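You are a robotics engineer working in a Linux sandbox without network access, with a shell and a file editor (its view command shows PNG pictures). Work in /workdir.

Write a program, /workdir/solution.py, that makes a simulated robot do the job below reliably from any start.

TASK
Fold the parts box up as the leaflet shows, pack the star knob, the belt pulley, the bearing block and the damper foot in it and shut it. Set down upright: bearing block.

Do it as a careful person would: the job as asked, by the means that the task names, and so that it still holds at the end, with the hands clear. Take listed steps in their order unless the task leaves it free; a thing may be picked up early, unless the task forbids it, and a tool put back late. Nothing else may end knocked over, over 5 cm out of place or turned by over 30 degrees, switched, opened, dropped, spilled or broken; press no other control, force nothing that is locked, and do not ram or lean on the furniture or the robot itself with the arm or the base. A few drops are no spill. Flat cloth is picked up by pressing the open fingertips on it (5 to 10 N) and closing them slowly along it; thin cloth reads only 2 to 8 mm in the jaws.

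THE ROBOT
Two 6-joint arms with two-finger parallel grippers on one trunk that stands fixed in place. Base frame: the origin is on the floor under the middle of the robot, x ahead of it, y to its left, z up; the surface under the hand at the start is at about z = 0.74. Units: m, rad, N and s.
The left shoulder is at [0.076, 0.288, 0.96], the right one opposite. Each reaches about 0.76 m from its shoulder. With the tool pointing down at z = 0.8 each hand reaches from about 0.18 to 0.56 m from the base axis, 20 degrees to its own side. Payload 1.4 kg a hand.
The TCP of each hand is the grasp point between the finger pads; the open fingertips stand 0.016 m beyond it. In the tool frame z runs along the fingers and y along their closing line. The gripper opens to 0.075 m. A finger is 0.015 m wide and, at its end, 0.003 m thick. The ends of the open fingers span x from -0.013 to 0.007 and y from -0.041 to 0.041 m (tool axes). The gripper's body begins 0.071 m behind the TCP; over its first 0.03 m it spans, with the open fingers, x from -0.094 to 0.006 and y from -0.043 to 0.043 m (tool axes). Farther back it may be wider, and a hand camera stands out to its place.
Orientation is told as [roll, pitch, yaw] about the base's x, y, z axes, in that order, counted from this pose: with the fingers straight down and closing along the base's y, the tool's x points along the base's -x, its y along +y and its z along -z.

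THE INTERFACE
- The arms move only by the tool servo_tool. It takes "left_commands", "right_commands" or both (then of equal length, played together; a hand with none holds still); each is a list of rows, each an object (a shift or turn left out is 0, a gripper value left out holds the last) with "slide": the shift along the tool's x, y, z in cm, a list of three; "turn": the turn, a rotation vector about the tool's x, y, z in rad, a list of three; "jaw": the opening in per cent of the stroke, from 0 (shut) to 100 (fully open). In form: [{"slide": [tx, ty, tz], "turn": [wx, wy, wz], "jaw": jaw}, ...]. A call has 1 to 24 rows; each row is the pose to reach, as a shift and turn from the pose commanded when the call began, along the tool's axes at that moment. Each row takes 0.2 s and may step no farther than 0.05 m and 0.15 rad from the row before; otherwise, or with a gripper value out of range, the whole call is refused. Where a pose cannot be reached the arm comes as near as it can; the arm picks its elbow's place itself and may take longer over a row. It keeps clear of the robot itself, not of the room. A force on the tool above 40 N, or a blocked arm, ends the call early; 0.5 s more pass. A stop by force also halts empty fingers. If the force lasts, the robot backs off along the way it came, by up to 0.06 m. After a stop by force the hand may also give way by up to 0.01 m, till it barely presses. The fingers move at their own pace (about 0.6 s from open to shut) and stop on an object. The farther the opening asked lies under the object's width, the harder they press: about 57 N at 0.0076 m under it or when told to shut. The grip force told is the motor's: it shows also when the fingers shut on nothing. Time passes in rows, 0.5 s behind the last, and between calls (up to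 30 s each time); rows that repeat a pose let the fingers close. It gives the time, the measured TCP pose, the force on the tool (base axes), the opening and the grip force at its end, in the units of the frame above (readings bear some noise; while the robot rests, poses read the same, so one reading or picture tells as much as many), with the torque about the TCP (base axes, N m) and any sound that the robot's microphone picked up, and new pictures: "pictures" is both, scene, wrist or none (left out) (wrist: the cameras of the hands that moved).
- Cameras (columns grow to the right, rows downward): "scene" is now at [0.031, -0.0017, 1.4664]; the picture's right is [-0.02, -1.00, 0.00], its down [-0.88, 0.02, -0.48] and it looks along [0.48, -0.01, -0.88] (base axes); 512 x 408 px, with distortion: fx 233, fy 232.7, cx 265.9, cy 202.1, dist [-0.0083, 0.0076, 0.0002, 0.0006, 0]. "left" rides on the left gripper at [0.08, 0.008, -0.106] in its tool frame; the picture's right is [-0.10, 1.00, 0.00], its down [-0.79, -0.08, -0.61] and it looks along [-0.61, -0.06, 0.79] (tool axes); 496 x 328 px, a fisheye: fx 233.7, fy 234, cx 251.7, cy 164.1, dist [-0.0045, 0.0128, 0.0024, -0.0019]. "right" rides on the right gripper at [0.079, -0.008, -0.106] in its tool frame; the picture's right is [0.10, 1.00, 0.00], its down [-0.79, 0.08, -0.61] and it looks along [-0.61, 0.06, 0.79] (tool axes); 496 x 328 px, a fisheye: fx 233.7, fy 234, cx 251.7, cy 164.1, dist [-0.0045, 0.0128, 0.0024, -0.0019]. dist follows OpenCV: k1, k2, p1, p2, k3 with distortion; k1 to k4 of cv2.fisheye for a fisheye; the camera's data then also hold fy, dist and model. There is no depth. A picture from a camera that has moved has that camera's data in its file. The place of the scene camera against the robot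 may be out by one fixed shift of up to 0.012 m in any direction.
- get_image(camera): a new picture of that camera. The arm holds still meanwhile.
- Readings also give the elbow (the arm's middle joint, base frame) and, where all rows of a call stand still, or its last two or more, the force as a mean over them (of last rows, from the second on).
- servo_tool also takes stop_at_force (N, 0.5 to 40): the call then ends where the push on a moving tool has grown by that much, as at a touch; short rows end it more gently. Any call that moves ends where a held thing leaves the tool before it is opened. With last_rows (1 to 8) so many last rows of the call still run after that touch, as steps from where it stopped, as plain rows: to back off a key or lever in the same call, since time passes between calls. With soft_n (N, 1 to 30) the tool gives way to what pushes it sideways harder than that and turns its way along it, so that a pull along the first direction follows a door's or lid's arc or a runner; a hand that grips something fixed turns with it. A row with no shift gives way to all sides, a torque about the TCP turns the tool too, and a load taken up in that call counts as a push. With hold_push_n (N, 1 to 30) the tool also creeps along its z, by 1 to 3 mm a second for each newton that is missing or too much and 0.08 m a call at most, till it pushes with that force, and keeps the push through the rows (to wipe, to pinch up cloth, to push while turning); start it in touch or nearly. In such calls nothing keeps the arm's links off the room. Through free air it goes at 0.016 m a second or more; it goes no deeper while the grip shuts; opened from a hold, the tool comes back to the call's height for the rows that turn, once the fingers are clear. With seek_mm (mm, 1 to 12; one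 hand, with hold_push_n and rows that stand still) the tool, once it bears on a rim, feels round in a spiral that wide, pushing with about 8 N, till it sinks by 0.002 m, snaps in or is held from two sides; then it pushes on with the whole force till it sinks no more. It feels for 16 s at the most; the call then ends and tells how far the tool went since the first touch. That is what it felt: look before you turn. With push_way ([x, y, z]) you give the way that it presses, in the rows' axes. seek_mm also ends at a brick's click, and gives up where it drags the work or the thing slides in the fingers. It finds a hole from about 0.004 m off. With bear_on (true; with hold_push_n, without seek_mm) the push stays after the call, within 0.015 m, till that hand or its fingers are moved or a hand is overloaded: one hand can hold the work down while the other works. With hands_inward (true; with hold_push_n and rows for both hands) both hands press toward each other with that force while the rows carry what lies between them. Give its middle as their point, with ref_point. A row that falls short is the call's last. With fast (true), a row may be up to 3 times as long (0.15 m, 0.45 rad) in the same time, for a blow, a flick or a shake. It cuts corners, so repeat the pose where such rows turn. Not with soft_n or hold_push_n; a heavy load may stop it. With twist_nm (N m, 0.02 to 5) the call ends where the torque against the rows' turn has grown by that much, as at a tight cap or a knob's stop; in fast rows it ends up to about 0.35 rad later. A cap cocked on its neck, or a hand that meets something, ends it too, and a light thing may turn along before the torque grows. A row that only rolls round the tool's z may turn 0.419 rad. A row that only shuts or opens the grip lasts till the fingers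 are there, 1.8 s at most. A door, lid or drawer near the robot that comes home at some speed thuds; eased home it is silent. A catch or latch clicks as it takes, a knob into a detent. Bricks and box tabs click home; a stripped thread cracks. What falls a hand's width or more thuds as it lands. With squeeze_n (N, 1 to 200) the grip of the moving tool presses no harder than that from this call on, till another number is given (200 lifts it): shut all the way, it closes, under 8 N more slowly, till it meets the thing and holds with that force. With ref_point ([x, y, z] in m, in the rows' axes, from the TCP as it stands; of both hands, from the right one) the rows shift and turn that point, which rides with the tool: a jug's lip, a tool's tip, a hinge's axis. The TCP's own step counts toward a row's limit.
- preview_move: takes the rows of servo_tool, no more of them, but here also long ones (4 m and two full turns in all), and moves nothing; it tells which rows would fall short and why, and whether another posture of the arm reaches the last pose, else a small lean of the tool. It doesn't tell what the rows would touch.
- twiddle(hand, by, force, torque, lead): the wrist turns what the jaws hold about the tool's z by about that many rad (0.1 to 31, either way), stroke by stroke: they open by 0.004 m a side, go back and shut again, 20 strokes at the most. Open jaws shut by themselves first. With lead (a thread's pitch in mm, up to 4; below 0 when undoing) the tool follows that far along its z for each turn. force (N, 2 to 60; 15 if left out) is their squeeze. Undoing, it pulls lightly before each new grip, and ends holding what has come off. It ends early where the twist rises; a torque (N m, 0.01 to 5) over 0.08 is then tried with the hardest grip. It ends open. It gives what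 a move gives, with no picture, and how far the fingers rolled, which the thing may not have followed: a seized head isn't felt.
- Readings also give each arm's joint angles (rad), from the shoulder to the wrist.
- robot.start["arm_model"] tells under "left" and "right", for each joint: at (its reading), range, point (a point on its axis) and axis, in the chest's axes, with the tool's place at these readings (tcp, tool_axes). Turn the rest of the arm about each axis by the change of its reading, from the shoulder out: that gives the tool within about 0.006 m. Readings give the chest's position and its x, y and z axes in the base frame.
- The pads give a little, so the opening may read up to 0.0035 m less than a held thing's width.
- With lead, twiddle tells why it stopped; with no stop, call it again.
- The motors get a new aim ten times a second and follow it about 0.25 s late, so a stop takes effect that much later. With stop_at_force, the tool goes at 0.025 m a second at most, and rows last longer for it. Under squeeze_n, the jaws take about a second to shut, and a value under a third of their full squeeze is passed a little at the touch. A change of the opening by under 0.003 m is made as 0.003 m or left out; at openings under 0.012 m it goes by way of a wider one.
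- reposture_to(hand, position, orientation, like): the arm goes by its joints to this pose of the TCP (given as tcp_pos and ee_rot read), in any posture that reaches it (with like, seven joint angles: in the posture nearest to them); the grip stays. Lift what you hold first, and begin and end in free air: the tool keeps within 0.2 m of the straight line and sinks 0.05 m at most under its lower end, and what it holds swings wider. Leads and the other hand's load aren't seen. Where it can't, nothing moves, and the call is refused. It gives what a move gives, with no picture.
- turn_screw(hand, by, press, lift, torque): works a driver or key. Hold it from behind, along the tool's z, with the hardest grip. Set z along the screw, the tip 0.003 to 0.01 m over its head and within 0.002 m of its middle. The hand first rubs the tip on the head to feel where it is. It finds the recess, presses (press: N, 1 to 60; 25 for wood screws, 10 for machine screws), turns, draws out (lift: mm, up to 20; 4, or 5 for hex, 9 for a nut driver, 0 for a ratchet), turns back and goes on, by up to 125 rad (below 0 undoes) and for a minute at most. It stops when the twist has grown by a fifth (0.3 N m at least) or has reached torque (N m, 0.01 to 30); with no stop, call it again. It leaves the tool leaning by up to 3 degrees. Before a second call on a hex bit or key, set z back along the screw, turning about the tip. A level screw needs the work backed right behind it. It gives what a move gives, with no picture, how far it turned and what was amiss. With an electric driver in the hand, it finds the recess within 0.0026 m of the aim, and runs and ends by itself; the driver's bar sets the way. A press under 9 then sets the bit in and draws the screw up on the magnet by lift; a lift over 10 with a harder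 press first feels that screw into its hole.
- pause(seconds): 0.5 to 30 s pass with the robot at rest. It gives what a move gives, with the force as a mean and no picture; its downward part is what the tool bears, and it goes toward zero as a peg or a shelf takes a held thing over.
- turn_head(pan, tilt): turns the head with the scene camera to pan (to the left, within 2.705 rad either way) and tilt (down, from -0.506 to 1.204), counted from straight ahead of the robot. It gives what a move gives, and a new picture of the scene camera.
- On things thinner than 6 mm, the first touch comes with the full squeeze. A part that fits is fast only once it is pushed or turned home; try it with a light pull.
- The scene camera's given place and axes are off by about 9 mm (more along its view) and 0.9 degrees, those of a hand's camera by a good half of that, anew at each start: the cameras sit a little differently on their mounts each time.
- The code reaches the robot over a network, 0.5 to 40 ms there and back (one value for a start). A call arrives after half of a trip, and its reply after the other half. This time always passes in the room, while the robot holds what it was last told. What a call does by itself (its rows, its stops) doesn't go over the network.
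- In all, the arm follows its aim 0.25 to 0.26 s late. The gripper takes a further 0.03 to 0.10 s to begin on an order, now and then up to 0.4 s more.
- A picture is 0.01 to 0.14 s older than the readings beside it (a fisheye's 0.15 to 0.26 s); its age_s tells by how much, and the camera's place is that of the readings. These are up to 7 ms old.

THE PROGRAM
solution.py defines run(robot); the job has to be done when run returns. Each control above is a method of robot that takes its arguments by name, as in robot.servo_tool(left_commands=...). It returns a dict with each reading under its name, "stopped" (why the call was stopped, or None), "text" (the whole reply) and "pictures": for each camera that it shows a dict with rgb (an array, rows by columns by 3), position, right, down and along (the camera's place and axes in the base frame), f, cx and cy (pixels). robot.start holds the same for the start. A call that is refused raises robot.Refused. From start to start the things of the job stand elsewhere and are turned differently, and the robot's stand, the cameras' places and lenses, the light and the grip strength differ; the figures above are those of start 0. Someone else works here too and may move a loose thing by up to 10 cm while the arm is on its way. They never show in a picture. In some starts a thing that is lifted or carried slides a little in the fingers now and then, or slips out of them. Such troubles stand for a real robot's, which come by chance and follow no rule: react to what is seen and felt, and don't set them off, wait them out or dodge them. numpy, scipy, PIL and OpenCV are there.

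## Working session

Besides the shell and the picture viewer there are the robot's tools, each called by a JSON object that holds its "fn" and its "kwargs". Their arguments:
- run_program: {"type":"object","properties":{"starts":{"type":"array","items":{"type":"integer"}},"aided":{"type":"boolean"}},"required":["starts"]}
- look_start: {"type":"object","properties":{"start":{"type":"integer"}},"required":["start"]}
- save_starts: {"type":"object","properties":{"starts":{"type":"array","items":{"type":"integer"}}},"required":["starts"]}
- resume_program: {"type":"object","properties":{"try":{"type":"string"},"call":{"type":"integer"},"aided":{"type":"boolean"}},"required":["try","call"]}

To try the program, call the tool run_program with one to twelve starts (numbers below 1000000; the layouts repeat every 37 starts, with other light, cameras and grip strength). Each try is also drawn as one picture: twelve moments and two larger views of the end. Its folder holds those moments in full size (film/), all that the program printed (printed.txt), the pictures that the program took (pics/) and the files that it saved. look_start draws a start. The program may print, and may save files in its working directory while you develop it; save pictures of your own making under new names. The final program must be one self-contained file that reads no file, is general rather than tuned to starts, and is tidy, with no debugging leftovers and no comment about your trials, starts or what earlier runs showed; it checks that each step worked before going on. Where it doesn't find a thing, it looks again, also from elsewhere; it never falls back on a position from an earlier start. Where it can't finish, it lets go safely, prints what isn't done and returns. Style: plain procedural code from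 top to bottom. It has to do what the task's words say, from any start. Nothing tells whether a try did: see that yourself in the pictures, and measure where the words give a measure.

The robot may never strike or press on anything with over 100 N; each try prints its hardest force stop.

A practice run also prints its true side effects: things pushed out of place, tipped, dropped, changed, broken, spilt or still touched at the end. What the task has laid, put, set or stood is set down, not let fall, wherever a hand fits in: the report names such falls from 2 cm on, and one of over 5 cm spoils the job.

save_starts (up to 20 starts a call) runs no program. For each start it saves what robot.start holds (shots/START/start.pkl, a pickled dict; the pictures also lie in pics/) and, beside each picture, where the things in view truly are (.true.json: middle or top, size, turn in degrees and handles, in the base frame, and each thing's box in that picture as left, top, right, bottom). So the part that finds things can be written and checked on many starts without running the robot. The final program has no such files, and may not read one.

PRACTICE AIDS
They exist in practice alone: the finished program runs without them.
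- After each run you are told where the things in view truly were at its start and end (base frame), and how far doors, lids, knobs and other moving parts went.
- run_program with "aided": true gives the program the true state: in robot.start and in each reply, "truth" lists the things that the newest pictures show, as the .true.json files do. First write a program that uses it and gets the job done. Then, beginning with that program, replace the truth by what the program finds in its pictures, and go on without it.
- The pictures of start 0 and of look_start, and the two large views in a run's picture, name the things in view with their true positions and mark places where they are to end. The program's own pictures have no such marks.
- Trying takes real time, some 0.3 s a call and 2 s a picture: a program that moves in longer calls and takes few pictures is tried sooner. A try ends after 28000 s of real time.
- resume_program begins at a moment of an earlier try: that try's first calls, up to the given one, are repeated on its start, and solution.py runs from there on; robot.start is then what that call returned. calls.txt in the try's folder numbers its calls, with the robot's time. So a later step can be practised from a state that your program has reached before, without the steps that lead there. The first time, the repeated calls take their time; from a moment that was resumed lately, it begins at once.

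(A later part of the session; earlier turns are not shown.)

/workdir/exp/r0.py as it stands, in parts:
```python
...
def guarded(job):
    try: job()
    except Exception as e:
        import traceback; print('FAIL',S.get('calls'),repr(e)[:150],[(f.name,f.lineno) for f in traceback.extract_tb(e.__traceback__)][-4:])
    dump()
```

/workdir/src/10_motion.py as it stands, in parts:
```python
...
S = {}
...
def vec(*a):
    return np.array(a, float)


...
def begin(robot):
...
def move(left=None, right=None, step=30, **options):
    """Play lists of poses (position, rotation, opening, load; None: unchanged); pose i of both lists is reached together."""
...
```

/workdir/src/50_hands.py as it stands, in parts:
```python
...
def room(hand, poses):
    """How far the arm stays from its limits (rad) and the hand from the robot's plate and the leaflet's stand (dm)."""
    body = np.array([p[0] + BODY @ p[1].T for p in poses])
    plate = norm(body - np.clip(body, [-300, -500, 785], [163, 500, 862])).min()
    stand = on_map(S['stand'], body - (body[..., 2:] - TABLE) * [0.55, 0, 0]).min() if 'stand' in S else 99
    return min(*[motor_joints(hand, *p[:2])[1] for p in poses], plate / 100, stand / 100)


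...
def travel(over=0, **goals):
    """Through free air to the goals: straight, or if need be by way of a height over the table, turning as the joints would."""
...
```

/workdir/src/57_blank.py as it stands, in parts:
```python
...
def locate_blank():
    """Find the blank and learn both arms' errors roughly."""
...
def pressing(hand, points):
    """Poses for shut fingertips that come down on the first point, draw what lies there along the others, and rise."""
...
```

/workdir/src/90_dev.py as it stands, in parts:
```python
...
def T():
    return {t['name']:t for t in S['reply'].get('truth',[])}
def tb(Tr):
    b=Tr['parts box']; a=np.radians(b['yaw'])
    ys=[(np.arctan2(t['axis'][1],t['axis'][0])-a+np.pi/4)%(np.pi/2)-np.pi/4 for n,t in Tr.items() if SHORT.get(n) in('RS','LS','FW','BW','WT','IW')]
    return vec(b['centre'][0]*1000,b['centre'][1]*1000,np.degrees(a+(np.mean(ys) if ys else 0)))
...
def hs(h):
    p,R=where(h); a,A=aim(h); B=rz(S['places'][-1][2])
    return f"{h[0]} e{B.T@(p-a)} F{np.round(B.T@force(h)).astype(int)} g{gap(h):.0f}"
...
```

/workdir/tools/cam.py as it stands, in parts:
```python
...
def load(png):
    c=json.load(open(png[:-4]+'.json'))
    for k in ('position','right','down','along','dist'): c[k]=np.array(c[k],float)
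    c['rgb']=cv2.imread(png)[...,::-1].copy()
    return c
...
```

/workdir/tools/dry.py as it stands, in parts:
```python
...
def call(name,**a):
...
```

```bash
cd /workdir; cat src/60_fold.py src/80_shut.py src/85_run.py src/90_dev.py
```

```text
# ---------------------------------------------------------------- folding the walls
# Card keeps about 0.6 of a bend that is held for some seconds, so each crease is bent well beyond its final angle.

TILTS = (0, 8, 16, 24, 31)


def fold(name):
    return S['folds'].get(name, 0)


def floor_hold(hand, x, y, R=None):
    """Poses for shut fingertips that hold the box down by its floor."""
    if R is None:
        R = easiest(hand, [rx(t) @ ry(-26 * SIDE[hand]) @ rz(90) for t in TILTS], lambda R: [pose((x, y, z), R) for z in (3, 75)])
    return lambda z=3, push=(0, 0, 0): pose((x, y, z), R, corner(R), 0, push)


def fold_side(s, attempt):
    """Lift a side wall's edge by friction until it stays off the table, then get under it and bend it far in."""
    hand, other, name = HAND[s], HAND[-s], HAND[s] + ' side'
    hold = floor_hold(other, 45 if s < 0 else -38, 0)
    tilt = easiest(hand, TILTS, lambda t: [pose((x * s, 0, z), rx(t) @ ry(by * s) @ rz(90), (0, -15 * s, 16))
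                                           for x, z, by in ((125, 0, 5), (138, 70, 5), (55, 20, 44))])
    steep, flat = [rx(tilt) @ ry(by * s) @ rz(90) for by in (5, 35)]

    def at(x, z, R, outward=0, up=0):
        return pose((s * x, 0, z), R, corner(R, -15 * s), 30, (s * outward, 0, up))

    def arc(a, radius, R, inward, along, hinge=86.5):
        return at(hinge + radius * cos(a) + 1.5 * sin(a), 1.5 + radius * sin(a) - 1.5 * cos(a), R,
                  -inward * cos(a) - along * sin(a), -inward * sin(a) + along * cos(a))

    def over(a, push):
        return against(name, {name: a}, (s * 120.5, 0), rx(tilt) @ ry((35 + max(a - 85, 0) / 7) * s) @ rz(90), 30, -s, push)

    travel(85, **{other: hold(10), hand: at(138, 10, steep if fold(name) < 8 else flat)})
    go(other, hold(), hold(push=(0, 0, -22)), step=10)
    if fold(name) < 8:
        push = min(20 + 3 * attempt, 27)
        go(hand, at(135, 0, steep), at(135, 0, steep, 0, -6), at(128, 0, steep, -10, -6), step=5)
        lift = [arc(a, 43, steep, push, min(3, a * 0.3), 85) for a in (3, 12, 20, 28)]
        move(**{other: [hold(push=(0.4 * s * push, 0, -28))], hand: [at(128, 0, steep, -push, -5), *lift] + [STAY] * 6}, step=4)
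        move(**{other: [hold(push=(0, 0, -22))], hand: [arc(24, 43, steep, 0, 0), at(140, 20, steep), at(140, 6, flat)]}, step=15)
    top = 149 + (np.clip(87 - fold(name), 0, 8) if fold(name) > 70 else 0)
    go(hand, at(136, 1.7, flat, 0, -4), at(124, 1.7, flat, -6, -3), arc(15, 38, flat, 3, 2), arc(30, 36, flat, 2, 3), step=5)
    go(hand, *[arc(a, 33, flat, 0, 4) for a in range(45, 80, 10)], *[over(a, 4) for a in range(85, 136, 10)], over(top, 12), STAY, step=8)
    call('pause', seconds=6)
    go(hand, *[over(a, 0) for a in range(140, 75, -15)], at(120, 70, flat), step=12)
    go(other, hold(), hold(70))
    S['folds'].update({name: 87, hand + ' front ear': -12, hand + ' back ear': -12})


def sweep_ear(hand, name, at_angle):
    """Bend an ear far in with the shut fingertips; at_angle(angle, push, off) gives their pose."""
    first, top = fold(name) - 14, 149 + (np.clip(85 - fold(name), 0, 8) if fold(name) > 65 else 0)
    travel(100, **{hand: at_angle(first, 0, 10)})
    go(hand, *[at_angle(a, 1, 0) for a in np.linspace(first, top, int((top - first) / 8) + 2)], step=10)
    call('pause', seconds=6)
    go(hand, *[at_angle(a, 0, 0) for a in np.linspace(top, 72, 6)], shifted(at_angle(72, 0, 2), (0, 0, 65)), step=15)
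    S['folds'][name] = 84


def fold_front_ear(s, attempt):
    hand, other, name = HAND[s], HAND[-s], HAND[s] + ' front ear'
    hold = floor_hold(other, -35 * s, 25)

    def at_angle(a, push, off):
        late = np.clip((a - 50) / 40, 0, 1)
        R = sided(s, lean(-20 - 0.3 * a, 30 - 8 * late, 55))
        return against(name, {**S['folds'], name: a}, (s * (96 + 20 * late), -116.2 + 10 * late), R, 0, 0, push, off)

    travel(85, **{other: hold(10), hand: shifted(at_angle(fold(name) - 14, 0, 10), (0, 0, 75))})
    go(other, hold(), hold(push=(0, 0, -15)), step=10)
    sweep_ear(hand, name, at_angle)
    go(other, hold(), hold(70))


def take_wall(hand, y, tilt, lean_out=0):
    """Grip the side wall on the hand's own side from above. Gives a function for the grip's pose."""
    s = -SIDE[hand]
    R = easiest(hand, [rx(tilt + more) @ ry(lean_out * s) @ rz(90) for more in (0, 6)], lambda R: [pose((86 * s, y, z), R) for z in (10, 60)])

    def grip(opening=0):
        return pose((86 * s, y, 25), R, (0, 0, 0), opening)

    travel(90, **{hand: backed(grip(26), 50)})
    settle(hand)
    go(hand, grip(26), step=15)
    jaws(**{hand: 0})
    if not 0.5 < gap(hand) < 8:
        raise Trouble('the side wall is not between the fingers')
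    return grip


def leave_wall(hand, grip):
    jaws(**{hand: 26})
    go(hand, backed(grip(26), 60))


def slide_box(hand, grip, goal):
    """Bring the box, held by a wall, to another place."""
    S['places'].append(goal)
    go(hand, shifted(grip(), (0, 0, 1)), grip(), step=15)


def crease_front(attempt):
    """Tip the box forward, so that the table bends the front wall up and a finger can get under it."""
    travel(right=aside('right'))
    grip = take_wall('left', -38, -15, 3)
    slide_box('left', grip, work_place('front'))
    top = 50 + 4 * attempt
    go('left', *[pitched(grip(), a, 3) for a in np.linspace(0, top, 5)], step=10)
    call('pause', seconds=3)
    go('left', *[pitched(grip(), a, 1) for a in np.linspace(top, 0, 6)], step=15)
    leave_wall('left', grip)
    S['folds']['front'] = 22


def roll_front(attempt):
    """Raise the front wall, roll the inner wall over the ears and squeeze the two together."""
    hold = floor_hold('left', -38, 32, lean(-158, 25, 43))
    x, out = easiest('right', ((20, 26), (30, 29)), lambda c: [pose((c[0], -68, z), ry(c[1]) @ rz(180)) for z in (5, 50)])
    leaning, upright = ry(out) @ lean(-90, 8, 180), ry(out) @ rz(180)

    def under(front, rim, inner, along, push=2):
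        opening = np.clip(front * 0.6, 14, 46) if rim < 10 else 46
        return against('inner', {'front': front, 'rim': rim, 'inner': inner}, (x, -121.5 - along), leaning, opening, -1, push)

    def down(z, push):
        return pose((x, -68.2, z), upright, corner(upright), 46, push)

    travel(100, left=hold(10), right=pose((x, -176, 15), leaning, (0, -7, 16), 14))
    go('left', hold(), hold(push=(0, 0, -20)), step=10)
    go('right', *[under(*key) for key in ((22, 2, 2, 29, 0), (45, 6, 5, 27), (70, 8, 7, 30), (90, 8, 7, 33), (92, 15, 12, 33, 4), (92, 35, 13, 33, 4),
                                          (92, 55, 14, 33, 4), (91, 75, 15, 32, 4), (90, 92, 21, 30, 4), (90, 97, 35, 29, 4))], step=6)
    S['folds'].update(front=90, rim=80, inner=100)
    go('right', down(17, (0, 0, -3)), down(3.5, (0, -2, -2)), STAY, step=4)
    for opening in (14, 8, 6, 10.5):
        jaws(200, right=opening)
    call('pause', seconds=2)
    jaws(200, right=24)
    move(right=[backed(down(3.5, (0, 0, 0)), 90, 24)], left=[hold(), hold(70), shifted(hold(70), (-50, 0, 30))])


def seat_front(attempt):
    """Press the rim until the inner wall's tabs click into the floor."""
    x = (0, 45, -45)[attempt % 3]
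    R = easiest('right', [rx(t) @ ry(10 + t) @ rz(90) for t in (0, 5, 10, 15, 20)], lambda R: [pose((x, -68, z), R) for z in (45, 80)])

    def press(z, push=0):
        return pose((x, -68, z), R, jaw=0, push=(0, 0, -push))

    travel(left=aside('left'))
    travel(80, right=press(56))
    settle('right')
    go('right', press(47), press(46, 10), press(46, 20), press(46, 28), STAY, STAY, press(47), press(80), step=10)
    S['folds'].update(front=90, rim=90, inner=90)


def fold_back_ear(s, attempt):
    hand, other, name = HAND[s], HAND[-s], HAND[s] + ' back ear'
    turns = [rx(t) @ turn(np.radians([25, 28, 0] if s > 0 else [3, -15, 0])) @ rz(78) for t in TILTS]
    travel(**{hand: aside(hand)})
    grip = take_wall(other, -30, 10) if s > 0 else take_wall(other, -15, 30)
    slide_box(other, grip, work_place('lid'))
    R = easiest(hand, turns, lambda R: [pose((x * s, y, z), R) for x, y in ((108, 105), (70, 110)) for z in (20, 80)])
    sweep_ear(hand, name, lambda a, push, off: against(name, {**S['folds'], name: a}, (108 * s, 106.2), R, 0, 0, push, off))
    travel(**{hand: aside(hand)})
    leave_wall(other, grip)


# ---------------------------------------------------------------- folding the lid

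def wing_grip(s, folds, opening=0):
    heading = 70 if s > 0 else np.interp(S['places'][-1][1], (100, 200), (68, 55))
    return pinch(HAND[s] + ' wing', folds, (105 * s, 200), -90 - s * heading, s, opening)


def flap_grip(folds, opening=0):
    return pinch('flap', folds, (-42, 270), -56, -1, opening)


K = {'heading': {1: 72, -1: 68}, 'fork': (32, 46, 60), 'wall': (-30, 10), 'top': {1: 112, -1: 112}}


def raise_lid():
    """The left hand tips the box a little; the right one forks the right wing, raises back wall and lid, and grips the wing."""
    travel(right=aside('right'))
    grip = take_wall('left', *K['wall'])
    slide_box('left', grip, work_place('lid'))
    start, end = turn(np.radians([*K['fork'][:2], 0])) @ rz(K['fork'][2]), here()[1].T @ wing_grip(1, {'back': 90})[1] @ DOWN

    def fork(tip, angle, off=0):
        late = (angle / 90) ** 2
        R = rx(-tip) @ blend(start, end, late)
        return pitched(against('right wing', {'back': angle}, (96 - 8 * late, 182 + 15 * late), R, 60 - 40 * late, -1, min(angle / 10, 1.5), off), tip)

    go('left', pitched(grip(), 18), step=15)
    travel(120, right=shifted(fork(18, 0, 6), (45, 0, 0)))
    go('right', fork(18, 0, 6), step=15)
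    steps = ((18, 0), (18, 8), (9, 20), (0, 34), (0, 45), (0, 60), (0, 70), (0, 80), (0, 90))
    S['folds'].update(back=90)
    move(left=[pitched(grip(), tip) for tip, _ in steps], right=[fork(*key) for key in steps], step=15)
    go('right', wing_grip(1, S['folds'], 14))
    jaws(right=0)
    if not 0.5 < gap('right') < 8:
        raise Trouble('the right wing is not between the fingers')
    steps = np.linspace(S['places'][-1], work_place('wings'), 4)[1:]
    for place in steps:
        S['places'].append(place)
        move(left=[grip()], right=[wing_grip(1, S['folds'])], step=15)
    leave_wall('left', grip)
    go('left', shifted(backed(grip(), 60), (-70, -10, 20), 34))


def swing_wing(s):
    hand, name, top = HAND[s], HAND[s] + ' wing', K['top'][s]
    go(hand, *[wing_grip(s, {'back': 90, name: a}) for a in np.linspace(0, top, 10)], STAY, step=15)
    call('pause', seconds=5)
    go(hand, *[wing_grip(s, {'back': 90, name: a}) for a in np.linspace(top, 62, 5)], step=15)
    S['folds'][name] = 62


def take_edge(hand, grip, what):
    """Come at a panel from its free edge and grip it."""
    travel(backed(grip, 45)[0][2] - TABLE, **{hand: backed(grip, 45, 34)})
    settle(hand)
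    go(hand, backed(grip, 0, 34), step=15)
    jaws(**{hand: 0})
    if not 0.5 < gap(hand) < 8:
        raise Trouble(what + ' is not between the fingers')


def fold_lid(attempt):
    """Raise the lid and crease its wings and its flap."""
    raise_lid()
    take_edge('left', wing_grip(-1, S['folds']), 'the left wing')
    swing_wing(-1)
    swing_wing(1)
    jaws(left=22)
    go('left', backed(wing_grip(-1, S['folds'], 22), 45))
    take_edge('left', flap_grip({'back': 84, 'lid': 6}), 'the flap')
    jaws(right=22)
    go('right', backed(wing_grip(1, S['folds'], 22), 45))
    travel(right=aside('right'))
    S['folds'].update(back=52)
    go('left', *[flap_grip({'back': 84 - 32 * t, 'lid': 6 - 6 * t, 'flap': 112 * t}) for t in np.linspace(0, 1, 10)], STAY, step=15)
    call('pause', seconds=5)
    go('left', flap_grip({'back': 52, 'flap': 90}), flap_grip({'back': 50, 'flap': 65}), step=15)
    S['folds'].update(back=48, flap=63)
    jaws(left=30)
    go('left', backed(flap_grip({'back': 50, 'flap': 65}, 30), 50))


def work_place(stage):
    """Where the box is to stand: as far right as the things there allow, and far enough from the table's edge."""
    least, over_edge, beside = {'flat': (402, 100, 167), 'front': (432, 112, 122), 'lid': (372, 80, 132),
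                                'wings': (372, 60, 120), 'shut': (385, 80, 104)}[stage]
    y = max(S['taken'] + beside, 70)
    return vec(max(least, S['edge'] + over_edge), y, -90 + (min(8 + y / 16, 17) if stage == 'wings' else 0))


# ---------------------------------------------------------------- shutting

def lid_folds(angle, wings=60):
    """The folds with the lid turned by angle from lying flat behind the box (180: shut)."""
    back = min(angle, 90)
    return {**S['folds'], 'back': back, 'lid': angle - back, 'left wing': wings, 'right wing': wings}


def astride(angle, wings, down=3, inward=0, ahead=6, up=0):
    """The left hand with one fingertip on the flap's root and the other on the left wing."""
    folds = lid_folds(angle, wings)
    on_top = spot('lid', folds, -50, 247.1) + [0, -ahead, up]
    return two_tips(on_top, spot('left wing', folds, -103.7, 212.8), vec(0, 0, -down), vec(inward, 0, 0), K['astride'])


def straddle(angle, wings, down=0, inward=0, off=0, along=90, x=56, wide=False):
    """The right hand with one fingertip on the lid and the other on the right wing, or wide of it."""
    folds = lid_folds(angle, wings)
    on_lid = spot('lid', folds, x, 114.8 + along, -off) + [0, 5, 0]
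    outer = on_lid + [45, 0, -20] if wide else spot('right wing', folds, 103.7, 118.8 + along) + [0, 5, 0]
    return two_tips(outer, on_lid, vec(-inward, 0, 0), frames(folds)['lid'][0][:, 2] * down, np.interp(S['places'][-1][1], (120, 210), (8, 22)))


K.update(astride=5, straddle=8, rest=33)


def stand_lid():
    """The right hand holds the front wall; the left one pushes the lid over the vertical and pins it by the flap's root."""
    low, high = turn(np.radians([21, -44, 0])) @ rz(115), rx(5) @ ry(-45) @ rz(90)
    R = ry(35) @ rz(180)

    def front(opening=0, down=0):
        return pose((42, -68.2, 29), R, corner(R), opening, (0, 0, -down))

    def behind(angle, x, along, opening, push, off=0):
        return against('lid', lid_folds(angle), (x, 114.8 + along), blend(low, high, (angle - 45) / 50), opening, -1, push, off)

    def on_flap(angle, along, down, up=0):
        return pose(spot('flap', lid_folds(angle), -54, 247.1 + along) + UP * up, high, (0, -30, 16), 60, (0, 0, -down))

    first = behind(fold('back') + fold('lid') - 10, -66, 55, 0, 0, 6)
    travel(100, right=backed(front(26), 45), left=shifted(first, (-60, 0, 0)))
    settle('right')
    go('right', front(26), step=12)
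    jaws(right=0)
    if not 5 < gap('right') < 16:
        raise Trouble('the front wall is not between the fingers')
    move(right=[front(0, 5)], left=[first], step=15)
    settle('left')
    keys = ((55, -66, 60, 0, 2), (70, -64, 72, 0, 2), (85, -60, 92, 20, 2), (100, -56, 108, 50, 2), (112, -54, 120, 60, 1.5))
    S['folds'].update(back=90, lid=26)
    go('left', *[behind(*key) for key in keys], step=12)
    go('left', on_flap(113, 0, 0, 8), on_flap(113, 7, 0, 3), on_flap(116, 6, 3.5), step=12)
    jaws(right=26)
    go('right', backed(front(26), 30), shifted(backed(front(), 30), (110, -10, 20)), step=20)


def wings_in():
    """Press both wings in beyond a right angle and lower the lid until they are between the side walls."""
    def play(*keys):
        move(left=[astride(angle, wings, left, inward, 4, up) for angle, wings, inward, left, up, _, _ in keys],
             right=[straddle(angle, wings - 3, right, inward * 0.85, off) for angle, wings, inward, _, _, right, off in keys], step=6)

    rest = min(fold('left wing'), fold('right wing'), 64)
    ready = straddle(122, rest - 15, off=8)
    move(left=[astride(118, rest - 15), astride(122, rest - 8)], right=[shifted(ready, (50, 10, 25)), ready], step=20)
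    settle('right')
    play((122, rest, 0, 3, 0, 0, 6), (122, 80, 2, 3, 0, 0, 4), (123, 99, 4.5, 3, 0, 0, 2), (125, 99, 4.5, 2, 0, 1, 0), (127, 99, 4.5, 0, 9, 2, 0))
    S['folds'].update({'lid': 64, 'left wing': 90, 'right wing': 90})
    play((135, 99, 4.5, 0, 9, 2, 0), (143, 99, 4.5, 0, 9, 2, 0), (151, 97, 4, 0, 9, 2, 0))
    play((153, 80, 0, 0, 9, 2.5, 0), (154, 70, 0, 0, 9, 2.5, 0))


def flap_in():
    """The right hand bears on the lid while the left one pushes the flap behind the front wall; then the lid is pressed home."""
    def bear(angle, push, off=0, along=42):
        return straddle(angle, 70, push, 0, off, along, 52, True)

    def tuck(y, z, push=0):
        R = rx(15) @ ry(-40)
        return pose((-5, y, z), R, (6, 2.6, 16), 0, (0, push, 0))

    left = (*aim('left'), None, NO_LOAD)
    move(left=[shifted(left, (-20, 0, 25)), shifted(left, (-40, -50, 30), 0)],
         right=[straddle(154, 70, 2.5, wide=True), bear(152, 2, along=36)], step=12)
    go('left', tuck(-105, 85), tuck(-100, 50), step=20)
    settle('left')
    go('right', bear(157, 7), step=5)
    go('left', tuck(-80, 49), tuck(-68, 49, 4), tuck(-57, 48, 6), step=5)
    go('right', bear(164, 11), bear(170, 12), step=3)
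    S['folds'].update(lid=90, flap=90)
    go('left', tuck(-75, 52), tuck(-95, 70), step=8)
    go('right', bear(175, 14), bear(180, 18), STAY, step=4)
    call('pause', seconds=6)
    go('right', bear(180, 0), bear(180, 0, 60), step=10)


def shut_lid(attempt):
    stand_lid()
    wings_in()
    flap_in()


# ---------------------------------------------------------------- the job

def let_go():
    """Open both hands, draw them up and away, and start afresh from where they then are."""
    for hand in SIDE:
        rest_at(hand, read_joints(hand))
    for _ in range(3):
        try:
            jaws(**{hand: max(gap(hand), min(gap(hand) + 22, 60)) for hand in SIDE})
            move(**{hand: [backed(p, 35), (backed(p, 35)[0] + [0, 30 * SIDE[hand], 50], None, None, None)]
                    for hand in SIDE for p in [(*aim(hand), None)]}, step=15)
            break
        except Halted:
            continue
    for hand in SIDE:
        anchor(hand)


def bring_about(what, action, done, will_do=None, tries=3):
    """Do a step and look at the result; do it again while it has not worked."""
    for attempt in range(tries):
        if done():
            return
        try:
            action(attempt)
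        except Trouble as trouble:
            print('%s: %s' % (what, trouble))
            let_go()
        look()
    if not (will_do or done)():
        raise Trouble(what + ' did not come about')


def fold_walls():
    for s in (-1, 1):
        name = HAND[s] + ' side'
        bring_about(name, lambda attempt: fold_side(s, attempt), lambda: fold(name) > 83.5, lambda: fold(name) > 76, 4)
    for s in (1, -1):
        name = HAND[s] + ' front ear'
        bring_about(name, lambda attempt: fold_front_ear(s, attempt), lambda: fold(name) > 76, lambda: fold(name) > 65)
    bring_about('front crease', crease_front, lambda: fold('front') > 14)
    bring_about('front wall', roll_front, lambda: fold('rim') + fold('inner') > 165)
    bring_about('tabs', seat_front, lambda: S['heard'].count('click') >= 2, lambda: fold('rim') > 82)
    for s in (-1, 1):
        name = HAND[s] + ' back ear'
        bring_about(name, lambda attempt: fold_back_ear(s, attempt), lambda: fold(name) > 78, lambda: fold(name) > 65)


# ---- dev only
import pickle
np.set_printoptions(precision=1, suppress=True, linewidth=170)
SHORT={'parts box '+k:v for k,v in {'right side':'RS','left side':'LS','right front ear':'RFE','left front ear':'LFE','right back ear':'RBE','left back ear':'LBE','front wall':'FW','wall top':'WT','inner wall':'IW','back wall':'BW','lid':'LID','lid flap':'FL','left lid wing':'LW','right lid wing':'RW'}.items()}
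MINE={'RS':'right side','LS':'left side','RFE':'right front ear','LFE':'left front ear','RBE':'right back ear','LBE':'left back ear','FW':'front','WT':'rim','IW':'inner','BW':'back','LID':'lid','FL':'flap','LW':'left wing','RW':'right wing'}
def T():
    return {t['name']:t for t in S['reply'].get('truth',[])}
def tb(Tr):
    b=Tr['parts box']; a=np.radians(b['yaw'])
    ys=[(np.arctan2(t['axis'][1],t['axis'][0])-a+np.pi/4)%(np.pi/2)-np.pi/4 for n,t in Tr.items() if SHORT.get(n) in('RS','LS','FW','BW','WT','IW')]
    return vec(b['centre'][0]*1000,b['centre'][1]*1000,np.degrees(a+(np.mean(ys) if ys else 0)))
def tf(Tr):
    return {MINE[v]:Tr[k]['now'] for k,v in SHORT.items() if k in Tr}
def ts(only=None):
    t=T(); b=t.get('parts box')
    s=f"[{b['centre'][0]*1000:.0f} {b['centre'][1]*1000:.0f} {b['yaw']:.0f}"+(f" z{b['centre'][2]*1000:.0f} t{b['tilt']}" if b['tilt'] else '')+'] ' if b else ''
    return s+' '.join(f"{v}{t[k]['now']:.0f}" for k,v in SHORT.items() if k in t and abs(t[k]['now'])>0.4 and (only is None or v in only))
def hs(h):
    p,R=where(h); a,A=aim(h); B=rz(S['places'][-1][2])
    return f"{h[0]} e{B.T@(p-a)} F{np.round(B.T@force(h)).astype(int)} g{gap(h):.0f}"
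def log(tag,*hands,only=None):
    print(tag,*[hs(h) for h in hands],ts(only),S['reply'].get('heard') or '')
```

```bash
cd /workdir; cat exp/r0.py exp/r1.py tools/b.sh tools/dry.py tools/dry0.py tools/lib.py tools/show.py tools/maps.py; ls tools; ls runs | tail -8
```

```text
REC=[]; _call=call; _bring=bring_about; _drag=drag_blank; _sight=sight_blank
def call(name,**a):
    S['calls']=S.get('calls',0)+1
    r=_call(name,**a)
    if name=='turn_head': REC.append(dict(tag='scene',pic=r['pictures']['scene'],truth=T(),calls=S['calls']))
    return r
def slim(v): return {**v,'pic':{k:x for k,x in v['pic'].items() if k not in('light','free')}}
def state(): return pickle.loads(pickle.dumps({k:v for k,v in S.items() if k not in('robot','reply','read','views','tips')}))
def dump(): pickle.dump(REC,open('rec.pkl','wb'))
def look():
    travel(**{h:look_pose(h) for h in SIDE})
    views=snap(*SIDE); Tr=T(); before=state()
    if 'err' not in S: S['err']=S['places'][-1]-tb(Tr); S['err'][2]=wrap(S['err'][2]); print('err',S['err'],'edge',round(S['edge']),'taken',round(S['taken']))
    if 'parts box' in Tr: S['places'].append(tb(Tr)+S['err'])
    S['folds'].update(tf(Tr))
    REC.append(dict(tag=S.get('step'),views=[slim(v) for v in views],truth=Tr,before=before,state=state(),calls=S['calls']))
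    old=before.get('shown',{}); new={k:round(v) for k,v in tf(Tr).items() if abs(v-old.get(k,0))>3.5}; S['shown']={**old,**new}
    inv={v:k for k,v in MINE.items()}; d=S['places'][-1]-before['places'][-1]
    print(f"{S['calls']}:"+' '.join(f'{inv[k]}{v}' for k,v in new.items())+(f' d{np.round(d).astype(int)}' if abs(d).max()>4 else ''),end='; ')
def bring_about(what,*a,**k):
    S['step']=what; _bring(what,*a,**k)
def sight_blank(hand,number):
    n=len(S['views']); ok=_sight(hand,number)
    if not ok: print('miss',hand[0],number,end='; ')
    if ok and S.get('dragged') is not None and 'parts box' in T():
        d=tb(T())-S.pop('dragged'); d[2]=wrap(d[2]); print('drag off',np.round(d).astype(int),end='; ')
    return ok
def drag_blank(path):
    _drag(path); S['dragged']=path[-1].copy()
def restore(robot,run,calls):
    r=[r for r in pickle.load(open(f'/workdir/runs/{run}/rec.pkl','rb')) if r['calls']==calls and 'state' in r][0]
    S.clear(); S.update(r['state'],robot=robot,reply=robot.start,read=robot.start,views=[],tips={h:[] for h in SIDE})
def guarded(job):
    try: job()
    except Exception as e:
        import traceback; print('FAIL',S.get('calls'),repr(e)[:150],[(f.name,f.lineno) for f in traceback.extract_tb(e.__traceback__)][-4:])
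    dump()
def run(robot):
    def job():
        begin(robot); locate_blank(); place_blank(); look(); fold_walls()
        S['step']='lid'; fold_lid(0); look()
    guarded(job)
#!/bin/bash
cd /workdir; f=""; for x in "$@"; do f="$f exp/$x.py"; done; cat src/*.py $f > solution.py; python -m py_compile solution.py
exec(open('/workdir/tools/lib.py').read())
import inspect
SL,SX,SBOX=pickle.load(open('/workdir/v/spheres.pkl','rb'))
def spheres(hand,q):
    s,d=SIDE[hand],np.degrees(q); base=rz(-s*d[0])
    o=vec(60,300*s,960)+base@vec(20,0,0); R1=base@ry(d[1]); e=o+R1@vec(0,0,264); R2=base@ry(d[1]+d[2]); w=e+R2@vec(-60,0,245)
    R3=base@ry(d[1]+d[2]+d[3]); w2=w+R3@vec(0,0,74); R4=R3@rx(s*(90-d[4])); p,R=pose_for(hand,q)
    return np.array([o,e,w,w2,p])[SL]+np.einsum('sij,sj->si',np.array([R1,R2,R3,R4,R])[SL],SX[:,:3])
def grid(*a): return np.stack(np.meshgrid(*a),-1).reshape(-1,3)
BODY=np.vstack([grid(np.linspace(-94,6,7),np.linspace(-45,45,7),[-71]),grid(np.linspace(-94,6,7),[-55,55],[-85,-110]),grid([-94,6],np.linspace(-45,45,5),[-90,-110]),grid([30,65,102],[-20,0,20],[-95,-130])])
def hand_points(opening,h0=6):
    h,u,v=[a.ravel() for a in np.meshgrid(np.arange(h0,86,7),np.linspace(0,1,5),[0,1])]
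    return np.vstack([BODY]+[np.stack([6-u*(13+h),s*(opening/2+v*(2.6+0.27*h)),16-h],1) for s in (1,-1)])
def panel_gap(pts,folds):
    best=(99,'')
    for n,(R,t) in frames(folds).items():
        if n in DRY.get('skip',()) or (abs(R[2,2]-1)<1e-6 and abs(t[2])<1e-6): continue
        a=(pts-t)@R; o=np.array(PANELS[n][3],float)
        if n=='inner': o=o[[0,1,10,11]]
        way=unit(np.roll(o,-1,0)-o); d=a[:,None,:2]-o
        out=np.maximum(-(way[:,0]*d[...,1]-way[:,1]*d[...,0]).min(1),0)
        best=min(best,(np.hypot(out,a[:,2]-1.5).min()-1.5,n))
    return best
def margins(poses,moving,folds=None,free=False):
    m={}; sp={}; c,B=here()
    for h,(p,R,j,load) in poses.items():
        q,_=joints_for(h,p,R); k=h[0]; sp[h]=spheres(h,q+give(h,q,load))
        if h not in moving: continue
        lim=np.minimum(q-LIMITS[:,0],LIMITS[:,1]-q); lim[2]=9
        m[k+'q%d'%(lim.argmin()+1)]=np.degrees(lim.min())*2-10
        w=p-R@vec(44,0,166.3)-vec(60,300*SIDE[h],960); ph=q[1:4].sum()
        m[k+'reach']=516.2-np.hypot(np.hypot(*w[:2])-20-74*np.sin(ph),w[2]-74*np.cos(ph))-15
        m[k+'plate']=(norm(sp[h]-np.clip(sp[h],[-300,-500,SBOX[1]],[SBOX[0],500,SBOX[2]]))-SX[:,3])[2:].min()-8
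        if DRY.get('why') and m[k+'plate']<-5: print(h,np.round(p),np.round(np.degrees(q)),(norm(sp[h]-np.clip(sp[h],[-300,-500,SBOX[1]],[SBOX[0],500,SBOX[2]]))-SX[:,3])[2:].argmin()+2,round(m[k+'plate']),round(room(h,[(p,R)]),2)); DRY['why']-=1
        m[k+'table']=min((p+BODY@R.T)[:,2].min(),(spheres(h,q)[:,2]-SX[:,3])[:21].min())-TABLE-20
        pts=p+hand_points(j or 0,0)@R.T
        m[k+'tray']=np.maximum(pts[:,1]-S['taken'],pts[:,2]-np.where(pts[:,1]>S['taken']-15,754,775)).min()-5
        m[k+'easel']=np.maximum(S.get('easel',600)+np.maximum(pts[:,2]-740,0)*.2-pts[:,0],230-pts[:,1]).min()
        if folds is not None:
            g,n=panel_gap((p+hand_points(j or 0,0 if free else DRY.get('h0',40))@R.T-c)@B,folds); m[k+':'+n]=(g-4)*3 if free or g>0 else (g-4)*3-100*0
    m['arms']=(norm(sp['left'][:,None]-sp['right'])-SX[:,3][:,None]-SX[:,3]).min()-12
    return m
DRY={'rows':{},'now':{},'out':{},'time':0,'panels':True}
_command=command
def command(hand,p,R,opening,load):
    DRY['rows'].setdefault(hand,[]).append((p,R,opening,load)); S['aim'][hand],S['jaw'][hand],S['load'][hand]=joints_for(hand,p,R)[0],opening,load
    return p,R,opening
def call(name,**a):
    DRY['time']+=a.get('seconds',0)+.5
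    if name=='servo_tool':
        st=inspect.stack(0); free=any(f.function=='travel' for f in st)
        f=next(f for f in st[1:] if f.function not in('back','move','go','travel','jaws','settle','play'))
        rows=DRY['rows']; n=len(next(iter(rows.values()))); DRY['time']+=n*.2
        for i in range(n):
            for h in rows: DRY['now'][h]=rows[h][i]
            if i%2 and i<n-1: continue
            for k,v in margins(DRY['now'],rows,S['folds'] if DRY['panels'] else None,free).items():
                if v<DRY['out'].get(k,(999,))[0]: DRY['out'][k]=(round(v),f.lineno if 'src' in f.filename else 0)
        DRY['rows']={}
    return {'stopped':None,'text':''}
gap=lambda h:6
read_joints=lambda h:S['aim'][h]
def reset(taken,edge,stage,folds={},off=(0,0,0),at=None):
    S.clear(); S.update(taken=taken,edge=edge,folds=dict(folds),heard='',views=[]); S.update({k:{} for k in('aim','sent','load','trim','lag','jaw','cal')})
    S['places']=[work_place(stage)+off]
    for h in SIDE: S['cal'][h]=np.zeros(15)
    for h in SIDE:
        p=(at or look_pose)(h); rest_at(h,joints_for(h,*p[:2])[0]); S['jaw'][h]=75; DRY['now'][h]=(p[0],p[1],75,NO_LOAD)
    DRY['out']={}; DRY['time']=0
def back(): travel(**{h:look_pose(h) for h in SIDE})
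F1={'left side':87,'left front ear':-12,'left back ear':-12}; F2={**F1,'right side':87,'right front ear':-12,'right back ear':-12}
F3={**F2,'left front ear':84,'right front ear':84}; F4={**F3,'front':90,'rim':90,'inner':90}; F5={**F4,'left back ear':85,'right back ear':85}
F6={**F5,'back':45,'left wing':65,'right wing':65,'flap':63}
STAGES={'ls':('flat',{},lambda:fold_side(-1,0)),'rs':('flat',F1,lambda:fold_side(1,0)),'re':('flat',F2,lambda:fold_front_ear(1,0)),'le':('flat',{**F2,'right front ear':84},lambda:fold_front_ear(-1,0)),
 'crease':('flat',F3,lambda:crease_front(0)),'roll':('front',{**F3,'front':22},lambda:roll_front(0)),'seat':('front',F4,lambda:seat_front(0)),
 'lb':('front',F4,lambda:fold_back_ear(-1,0)),'rb':('lid',{**F4,'left back ear':85},lambda:fold_back_ear(1,0)),'lid':('lid',F5,lambda:fold_lid(0)),'shut':('shut',F6,lambda:shut_lid(0))}
CASES=[(-150,219),(-100,276),(-45,195),(0,192),(39,336),(60,225),(108,270),(105,190)]
def trial(name,case,off=(0,0,0),ret=True):
    st,f,fn=STAGES[name]; reset(*case,st,f,off); fn()
    if ret: back()
    return sorted((v,k) for k,v in DRY['out'].items())
def report(names,cases=CASES,lim=10,off=(0,0,0)):
    for name in names:
        W={}
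        for c in cases:
            for (v,l),k in trial(name,c,off):
                if v<lim and (':' not in k or '-p' in sys.argv): W.setdefault((k,l),[]).append(f'{c[0]}:{v}')
        print(name,'%.0fs'%DRY['time'],' | '.join(f'{k}@{l} '+(' '.join(v) if len(v)<len(cases) else 'all '+v[0]+' '+v[-2]) for (k,l),v in W.items()))
if __name__=='__main__': report([a for a in sys.argv[1:] if a!='-p'] or STAGES)
__name__='x'; exec(open('/workdir/tools/dry.py').read())
L=pickle.load(open('v/lay.pkl','rb')); YM={17:-113,31:-100,22:57,10:74,16:-31,3:-92,2:-20}
def sight_blank(hand,number):
    p=view_pose(hand,number)
    if room(hand,[p])<0.12 or p[0][2]<TABLE+55: DRY['skipped'].append(hand[0]+str(number)); return False
    travel(100,**{hand:p}); S['views'].append(0); return True
calibrate=lambda:0
for s in [int(a) for a in sys.argv[1:]] or range(37):
    l=L[s]; reset(YM.get(s,l['ym']),min(l['edge'],320),'flat',at=parked); S['places']=[l['box'].copy()]; DRY['skipped']=[]; DRY['why']=2*(len(sys.argv)>1)
    S['clear']=distance_from(((MAP_Y<S['taken'])&(abs(MAP_X-(l['tray'][1] if l['tray'] else 420))<100)|((MAP_X>560)&(MAP_Y>330))).astype(np.uint8))
    try:
        a=study_blank('left',3),study_blank('right',3); place_blank(); back()
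    except Trouble as e: print(e)
    print(s,a,len(S['places']),' '.join(DRY['skipped']),[(k,*v) for k,v in DRY['out'].items() if v[0]<3 and 'easel' not in k])
import glob as _g, sys, pickle, time
sys.path.insert(0,'/workdir/tools')
for _f in sorted(_g.glob('/workdir/src/*.py')): exec(compile(open(_f).read(),_f,'exec'))
from mont import mont
def draw(pic,cam,folds,k=2,col=(0,255,0),im=None):
    if im is None: im=cv2.resize(pic['rgb'][...,::-1],None,fx=k,fy=k,interpolation=cv2.INTER_CUBIC)
    ids,m,d=visible_marks(folds,cam[0])
    for mm,dd,h in zip(m,d,MARKS[4][ids]):
        a,b=(project(pic,cam,np.array([mm-dd*h*.4,mm+dd*h*.4]))+.5)*k-.5
        cv2.line(im,tuple((a*16).astype(int)),tuple((b*16).astype(int)),col,1,cv2.LINE_AA,4)
    return im
import sys,glob,os; sys.path.insert(0,'/workdir/tools')
from mont import *
# show.py run cam i,j,k [cols scale crop]
run=sorted(glob.glob(f'/workdir/runs/{sys.argv[1]}*'))[-1] if sys.argv[1]!='last' else max(glob.glob('/workdir/runs/*'),key=lambda d:int(os.path.basename(d).split('_')[0]))
fs=sorted(glob.glob(f'{run}/pics/*{sys.argv[2]}.png'),key=lambda f:int(os.path.basename(f).split('_')[0]))
print(run,len(fs))
if ':' in sys.argv[3]: fs=eval(f'fs[{sys.argv[3]}]')
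else: fs=[fs[int(i)] for i in sys.argv[3].split(',')]
cols=int(sys.argv[4]) if len(sys.argv)>4 else 3; sc=float(sys.argv[5]) if len(sys.argv)>5 else 1
crop=[int(v) for v in sys.argv[6].split(',')] if len(sys.argv)>6 else None
mont([cv2.imread(f) if 'scene' in f else cv2.imread(f)[::-1,::-1].copy() for f in fs],'/workdir/v/a.png',cols,sc,labels=[os.path.basename(f) for f in fs],crop=crop)
exec(open('/workdir/tools/lib.py').read())
ims=[]
for run in sys.argv[1:]:
  for d in sorted(_g.glob(f'/workdir/runs/{run}*')):
    R=pickle.load(open(d+'/rec.pkl','rb')); r=[r for r in R if r['tag']=='scene'][0]; pic=r['pic']
    m=table_map(pic); S['edge']=find_table_edge(m[2]); pl,lead=find_blank(*m); S['places']=[pl]; note_things(m[3],np.zeros(2))
    im=sample(pic['rgb'],project(pic,camera_of(pic),np.stack([MAP_X,MAP_Y,0*MAP_X+740],-1)))[...,::-1].copy(); im[S['clear']<0]//=2
    px=lambda p:((p[...,:2]-[MAP_X[0,0],MAP_Y[0,0]])/CELL)[...,::-1].astype(np.int32); hull=cv2.convexHull(outline_points(30).astype(np.float32))[:,0]
    path=plan_path(pl,work_place('flat'))
    for p,col in [(p,(0,0,255)) for p in path[::max(1,len(path)//3)]+[path[-1]]]+[(work_place('front'),(255,0,0))]:
        c,B=box_frame(p); cv2.polylines(im,[px(np.c_[hull,np.zeros(len(hull))]@B.T+c)],True,col,1)
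    im[int((S['edge']-120)/3)]=(255,0,0); im=im[::-1,::-1][20:,:300].copy(); cv2.putText(im,d.split('start')[1],(3,14),0,.5,(0,255,255),2); ims.append(im)
    print(d[-7:],np.round(pl),'%.2f'%lead,S['edge'],S['taken'])
while len(ims)>4 and len(ims)%4: ims.append(ims[0]*0)
cv2.imwrite('/workdir/v/a.png',np.vstack([np.hstack(ims[i:i+4]) for i in range(0,len(ims),4)]))
al0.py
b.sh
cam.py
cl0.py
cl1.py
d1.py
d10.py
d11.py
d12.py
d2.py
d3.py
d4.py
d5.py
d6.py
d7.py
d8.py
d9.py
design.py
dry.py
dry0.py
kin.py
lay2.py
lay3.py
lay4.py
layouts.py
lib.py
maps.py
mont.py
plot.py
s1.py
s2.py
show.py
t1.py
t2.py
t3.py
t4.py
t5.py
t6.py
truth.py
069_start32
070_start32
071_start32
072_start10
072_start2
073_start10
073_start2
073_start26
```

```bash
cd /workdir
cat > exp/s1.py <<'E'
def stroke(a,b,path):
    ways={hand:pressing(hand,[c+B@vec(*p,3) for c,B in map(box_frame,path)]) for hand,p in (('left',a),('right',b))}
    print('room',[round(room(h,w),2) for h,w in ways.items()],end=' ')
    travel(70,**{h:w[0] for h,w in ways.items()})
    move(**{h:w[:-3] for h,w in ways.items()},step=12,pictures='scene'); print(hs('left'),hs('right'),end=' ')
    move(**{h:w[-3:] for h,w in ways.items()},step=12,pictures='scene')
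def now():
    call('get_image',camera='scene'); p=tb(T())+S['err']; S['places'].append(p); return p
def run(robot):
    def job():
        begin(robot); locate_blank(); S['err']=0; S['err']=S['places'][-1]-now(); print('err',S['err'])
        for a,b,d in (((-108,93),(-108,-96),(-40,-30,0)),((-108,93),(108,-96),(0,0,-25)),((-108,93),(108,-96),(0,0,25)),((108,93),(108,-96),(0,0,-20)),((0,85),(0,-85),(0,0,20))):
            p=now(); path=list(np.linspace(p,p+d,5)); stroke(a,b,path); print(d,now()-p)
    guarded(job)
E
tools/b.sh r0 s1; grep -n "mins\|took" runs/073_start10/*.txt | head -3; tail -2 runs/073_start10/calls.txt; ls -la --time-style=full-iso runs/073_start10 runs/073_start26 | head -30
```

```text
280 646.4 s servo_tool
281 647.3 s servo_tool
runs/073_start10:
total 27972
drwxr-xr-x  4 agent agent     4096 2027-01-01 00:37:42.884933132 +0000 .
drwxr-xr-x 78 agent agent     4096 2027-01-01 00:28:37.796910141 +0000 ..
-rw-r--r--  1 agent agent     6289 1970-01-01 00:00:00.000000000 +0000 calls.txt
drwxr-xr-x  2 agent agent     4096 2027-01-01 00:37:42.708933124 +0000 film
-rw-r--r--  1 agent agent  1290163 1970-01-01 00:00:00.000000000 +0000 film.png
drwxr-xr-x  2 agent agent    12288 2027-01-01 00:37:31.615541130 +0000 pics
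-rw-r--r--  1 agent agent      789 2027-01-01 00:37:31.636932657 +0000 printed.txt
-rw-r--r--  1 agent agent 27245835 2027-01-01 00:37:31.656932658 +0000 rec.pkl
-rw-r--r--  1 agent agent    68323 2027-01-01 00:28:36.835693686 +0000 solution.py

runs/073_start26:
total 16084
drwxr-xr-x  4 agent agent     4096 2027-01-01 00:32:21.420919573 +0000 .
drwxr-xr-x 78 agent agent     4096 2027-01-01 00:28:37.796910141 +0000 ..
-rw-r--r--  1 agent agent     2572 1970-01-01 00:00:00.000000000 +0000 calls.txt
drwxr-xr-x  2 agent agent     4096 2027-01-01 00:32:21.360919570 +0000 film
-rw-r--r--  1 agent agent  1291501 1970-01-01 00:00:00.000000000 +0000 film.png
drwxr-xr-x  2 agent agent     4096 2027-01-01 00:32:14.472665452 +0000 pics
-rw-r--r--  1 agent agent      998 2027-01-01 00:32:14.500919281 +0000 printed.txt
-rw-r--r--  1 agent agent 15079140 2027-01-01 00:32:14.512919281 +0000 rec.pkl
-rw-r--r--  1 agent agent    68323 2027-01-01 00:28:36.978406758 +0000 solution.py
```

{"fn": "run_program", "kwargs": {"starts": [1], "aided": true}}

```text
start 1: the program ran to its end; ended at 78 s after 44 calls; force stops 0; side effects: none; picture: runs/074_start1/film.png
truly, at the start (base frame, m): parts box middle [0.495, 0.146, 0.741], turned 1.0 degrees; star knob middle [0.307, -0.128, 0.756], turned -88.0 degrees; parts box inside top [0.495, 0.147, 0.743], turned 1.0 degrees; belt pulley middle [0.31, -0.2, 0.755], turned -88.0 degrees; bearing block middle [0.405, -0.124, 0.758], turned 2.0 degrees; damper foot middle [0.408, -0.196, 0.756], turned -88.0 degrees; parts box left front ear middle [0.389, 0.049, 0.741], turned to -0.0 degrees (shut 90.0, open 0.0); parts box left side middle [0.387, 0.144, 0.741], turned to 0.0 degrees (shut 90.0, open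 0.0); order tray middle [0.359, -0.162, 0.747], turned -88.0 degrees; parts box left back ear middle [0.386, 0.237, 0.741], turned to 0.0 degrees (shut 90.0, open 0.0); parts box front wall middle [0.497, 0.052, 0.741], turned to -0.0 degrees (shut 90.0, open 0.0); parts box wall top middle [0.497, 0.028, 0.741], turned to -0.0 degrees (shut 90.0, open 0.0); parts box inner wall middle [0.498, 0.003, 0.741], turned to 0.0 degrees (shut 90.0, open 0.0); parts box back wall middle [0.494, 0.239, 0.741], turned to -0.0 degrees (shut 90.0, open 0.0); parts box left lid wing middle [0.394, 0.328, 0.741], turned to 0.0 degrees (shut 90.0, open 0.0); blue t-shirt middle [0.438, -0.399, 0.777], its own corners (two of the hem, then the upper outer ends) [[0.414, -0.428, 0.745], [0.425, -0.369, 0.745], [0.408, -0.31, 0.745], [0.484, -0.445, 0.745]], the middle of its top edge [0.452, -0.372, 0.804], 19% lying open
truly, at the end (base frame, m): parts box middle [0.463, 0.116, 0.742], turned -6.0 degrees; star knob middle [0.307, -0.128, 0.756], turned -88.0 degrees; parts box inside top [0.464, 0.118, 0.743], turned -6.0 degrees; belt pulley middle [0.31, -0.2, 0.755], turned -88.0 degrees; bearing block middle [0.405, -0.124, 0.758], turned 2.0 degrees; damper foot middle [0.408, -0.196, 0.756], turned -88.0 degrees; parts box front wall middle [0.454, 0.023, 0.741], turned to 0.0 degrees (shut 90.0, open 0.0); parts box back wall middle [0.472, 0.209, 0.742], turned to -0.0 degrees (shut 90.0, open 0.0); parts box wall top middle [0.452, -0.002, 0.742], turned to 0.0 degrees (shut 90.0, open 0.0); parts box inner wall middle [0.45, -0.026, 0.742], turned to 0.0 degrees (shut 90.0, open 0.0); parts box right front ear middle [0.562, 0.011, 0.742], turned to 0.0 degrees (shut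 90.0, open 0.0); parts box lid middle [0.481, 0.297, 0.742], turned to 0.0 degrees (shut 90.0, open 0.0); parts box left back ear middle [0.365, 0.219, 0.742], turned to 0.0 degrees (shut 90.0, open 0.0); parts box right back ear middle [0.58, 0.198, 0.742], turned to 0.0 degrees (shut 90.0, open 0.0); parts box right side middle [0.571, 0.106, 0.742], turned to 0.0 degrees (shut 90.0, open 0.0); parts box left front ear middle [0.347, 0.032, 0.742], turned to 0.0 degrees (shut 90.0, open 0.0)
truly, parts that move: parts box left front ear turns from 90 (shut) to 0 (open) degrees: -0 at the start, -0 to -0 on the way, 0 at the end; parts box left side turns from 90 (shut) to 0 (open) degrees: 0 at the start, 0 to 0 on the way, -0 at the end; parts box left back ear turns from 90 (shut) to 0 (open) degrees: 0 at the start, 0 to 0 on the way, 0 at the end; parts box front wall turns from 90 (shut) to 0 (open) degrees: -0 at the start, -0 to -0 on the way, 0 at the end; parts box wall top turns from 90 (shut) to 0 (open) degrees: -0 at the start, -0 to -0 on the way, 0 at the end; parts box inner wall turns from 90 (shut) to 0 (open) degrees: 0 at the start, 0 to 0 on the way, 0 at the end; parts box back wall turns from 90 (shut) to 0 (open) degrees: -0 at the start, -0 to -0 on the way, -0 at the end; parts box left lid wing turns from 90 (shut) to 0 (open) degrees: 0 at the start, 0 to 0 on the way, 0 at the end
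err [ 5.1 -4.4 -0.4]
room [np.float64(0.86), np.float64(0.55)] l e[ 2.   0.3 -1.3] F[5 2 6] g0 r e[-0.5 -2.9 -3.2] F[3 3 5] g0 (-40, -30, 0) [-33.  -27.   -0.6]
room [np.float64(0.68), np.float64(0.27)] l e[ 1.   1.1 -1.7] F[-4 -1  4] g0 r e[-1.2 -1.4 -5.1] F[-1  1  7] g0 (0, 0, -25) [  1.   -2.  -20.5]
room [np.float64(0.86), np.float64(0.24)] l e[-0.5  0.8 -1.4] F[3 4 6] g0 r e[-1.6 -2.1 -3.3] F[ 1 -1  7] g0 (0, 0, 25) [-2.   1.  21.6]
room [np.float64(0.29), np.float64(0.38)] l e[-3.9  3.5 -2.3] F[-6  4 12] g0 r e[-0.  -1.1 -4.6] F[5 2 6] g0 (0, 0, -20) [  3.   -2.  -16.2]
room [np.float64(0.37), np.float64(0.24)] l e[ 6.7  1.3 -1.7] F[6 1 6] g0 r e[-7.3 -4.2 -4.3] F[-6 -3  6] g0 (0, 0, 20) [-1.   0.   8.7]
```

```bash
cd /workdir
cat runs/073_start2/printed.txt; tail -12 runs/073_start2/calls.txt; python tools/dry0.py 2 3 17 2>&1 | tail -20; python - <<'E'
import pickle,numpy as np
np.set_printoptions(precision=0,suppress=True)
L=pickle.load(open('/workdir/v/lay.pkl','rb'))
print(' | '.join(f"{s}:{L[s]['box']} e{L[s]['edge']:.0f} t{L[s]['ym']:.0f}" for s in range(37)))
E
```

```text
FAIL 12 Halted('a pose was out of reach') [('locate_blank', 935), ('study_blank', 921), ('travel', 826), ('move', 221)]
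1 0.8 s reposture_to
2 1.5 s reposture_to
3 4.4 s servo_tool
4 5.6 s turn_head
5 9.2 s servo_tool
6 12.2 s servo_tool
7 13.1 s servo_tool
8 15.4 s servo_tool
9 16.4 s servo_tool
10 19.8 s servo_tool
11 20.7 s servo_tool
12 22.4 s servo_tool
right [194.  73. 840.] [ 64.  20. 118.  27.  90. 105.] 35 -12 0.22
right [200.  91. 830.] [ 65.  24. 114.  26.  90. 106.] 25 -13 0.21
2 (3, 3) 2  [('rplate', -13, 118)]
3 (3, 3) 2  []
17 (3, 3) 2  []
0:[ 470.   82. -119.] e270 t-90 | 1:[495. 146.   1.] e207 t-99 | 2:[ 272.  135. -121.] e174 t-36 | 3:[294.  37. -89.] e213 t-117 | 4:[310.  89. -96.] e195 t-66 | 5:[ 302.  289. -108.] e189 t90 | 6:[480. 197. -96.] e267 t36 | 7:[404. 179. -92.] e201 t-6 | 8:[ 399.  154. -111.] e192 t0 | 9:[455. 271. -22.] e273 t48 | 10:[412. 248.  26.] e195 t54 | 11:[ 450.  212. -106.] e225 t60 | 12:[401.  52. -96.] e261 t-132 | 13:[ 420.  145. -126.] e213 t-39 | 14:[453. 130.  33.] e207 t-54 | 15:[ 460.  160. -116.] e261 t-18 | 16:[ 382.  118. -110.] e177 t-72 | 17:[ 307.   92. -118.] e192 t210 | 18:[400. 189. -98.] e210 t30 | 19:[ 413.  128. -106.] e264 t-72 | 20:[499. 235. -88.] e261 t33 | 21:[ 425.  156. -101.] e198 t-18 | 22:[263. 244. -93.] e192 t105 | 23:[450.  38. -91.] e276 t-120 | 24:[ 471.  147. -125.] e213 t-27 | 25:[ 300.  133. -104.] e183 t-63 | 26:[417. 265. -94.] e270 t108 | 27:[356.  91. -85.] e219 t-150 | 28:[473. 194. -80.] e336 t39 | 29:[ 390.  199. -111.] e174 t39 | 30:[445. 286. -89.] e192 t105 | 31:[378.  31. -76.] e204 t132 | 32:[428. 115. -88.] e195 t-45 | 33:[ 462.  176. -115.] e261 t-39 | 34:[ 360.  185. -105.] e225 t-36 | 35:[421. 138.   5.] e186 t-42 | 36:[ 451.  141. -108.] e270 t-75
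```

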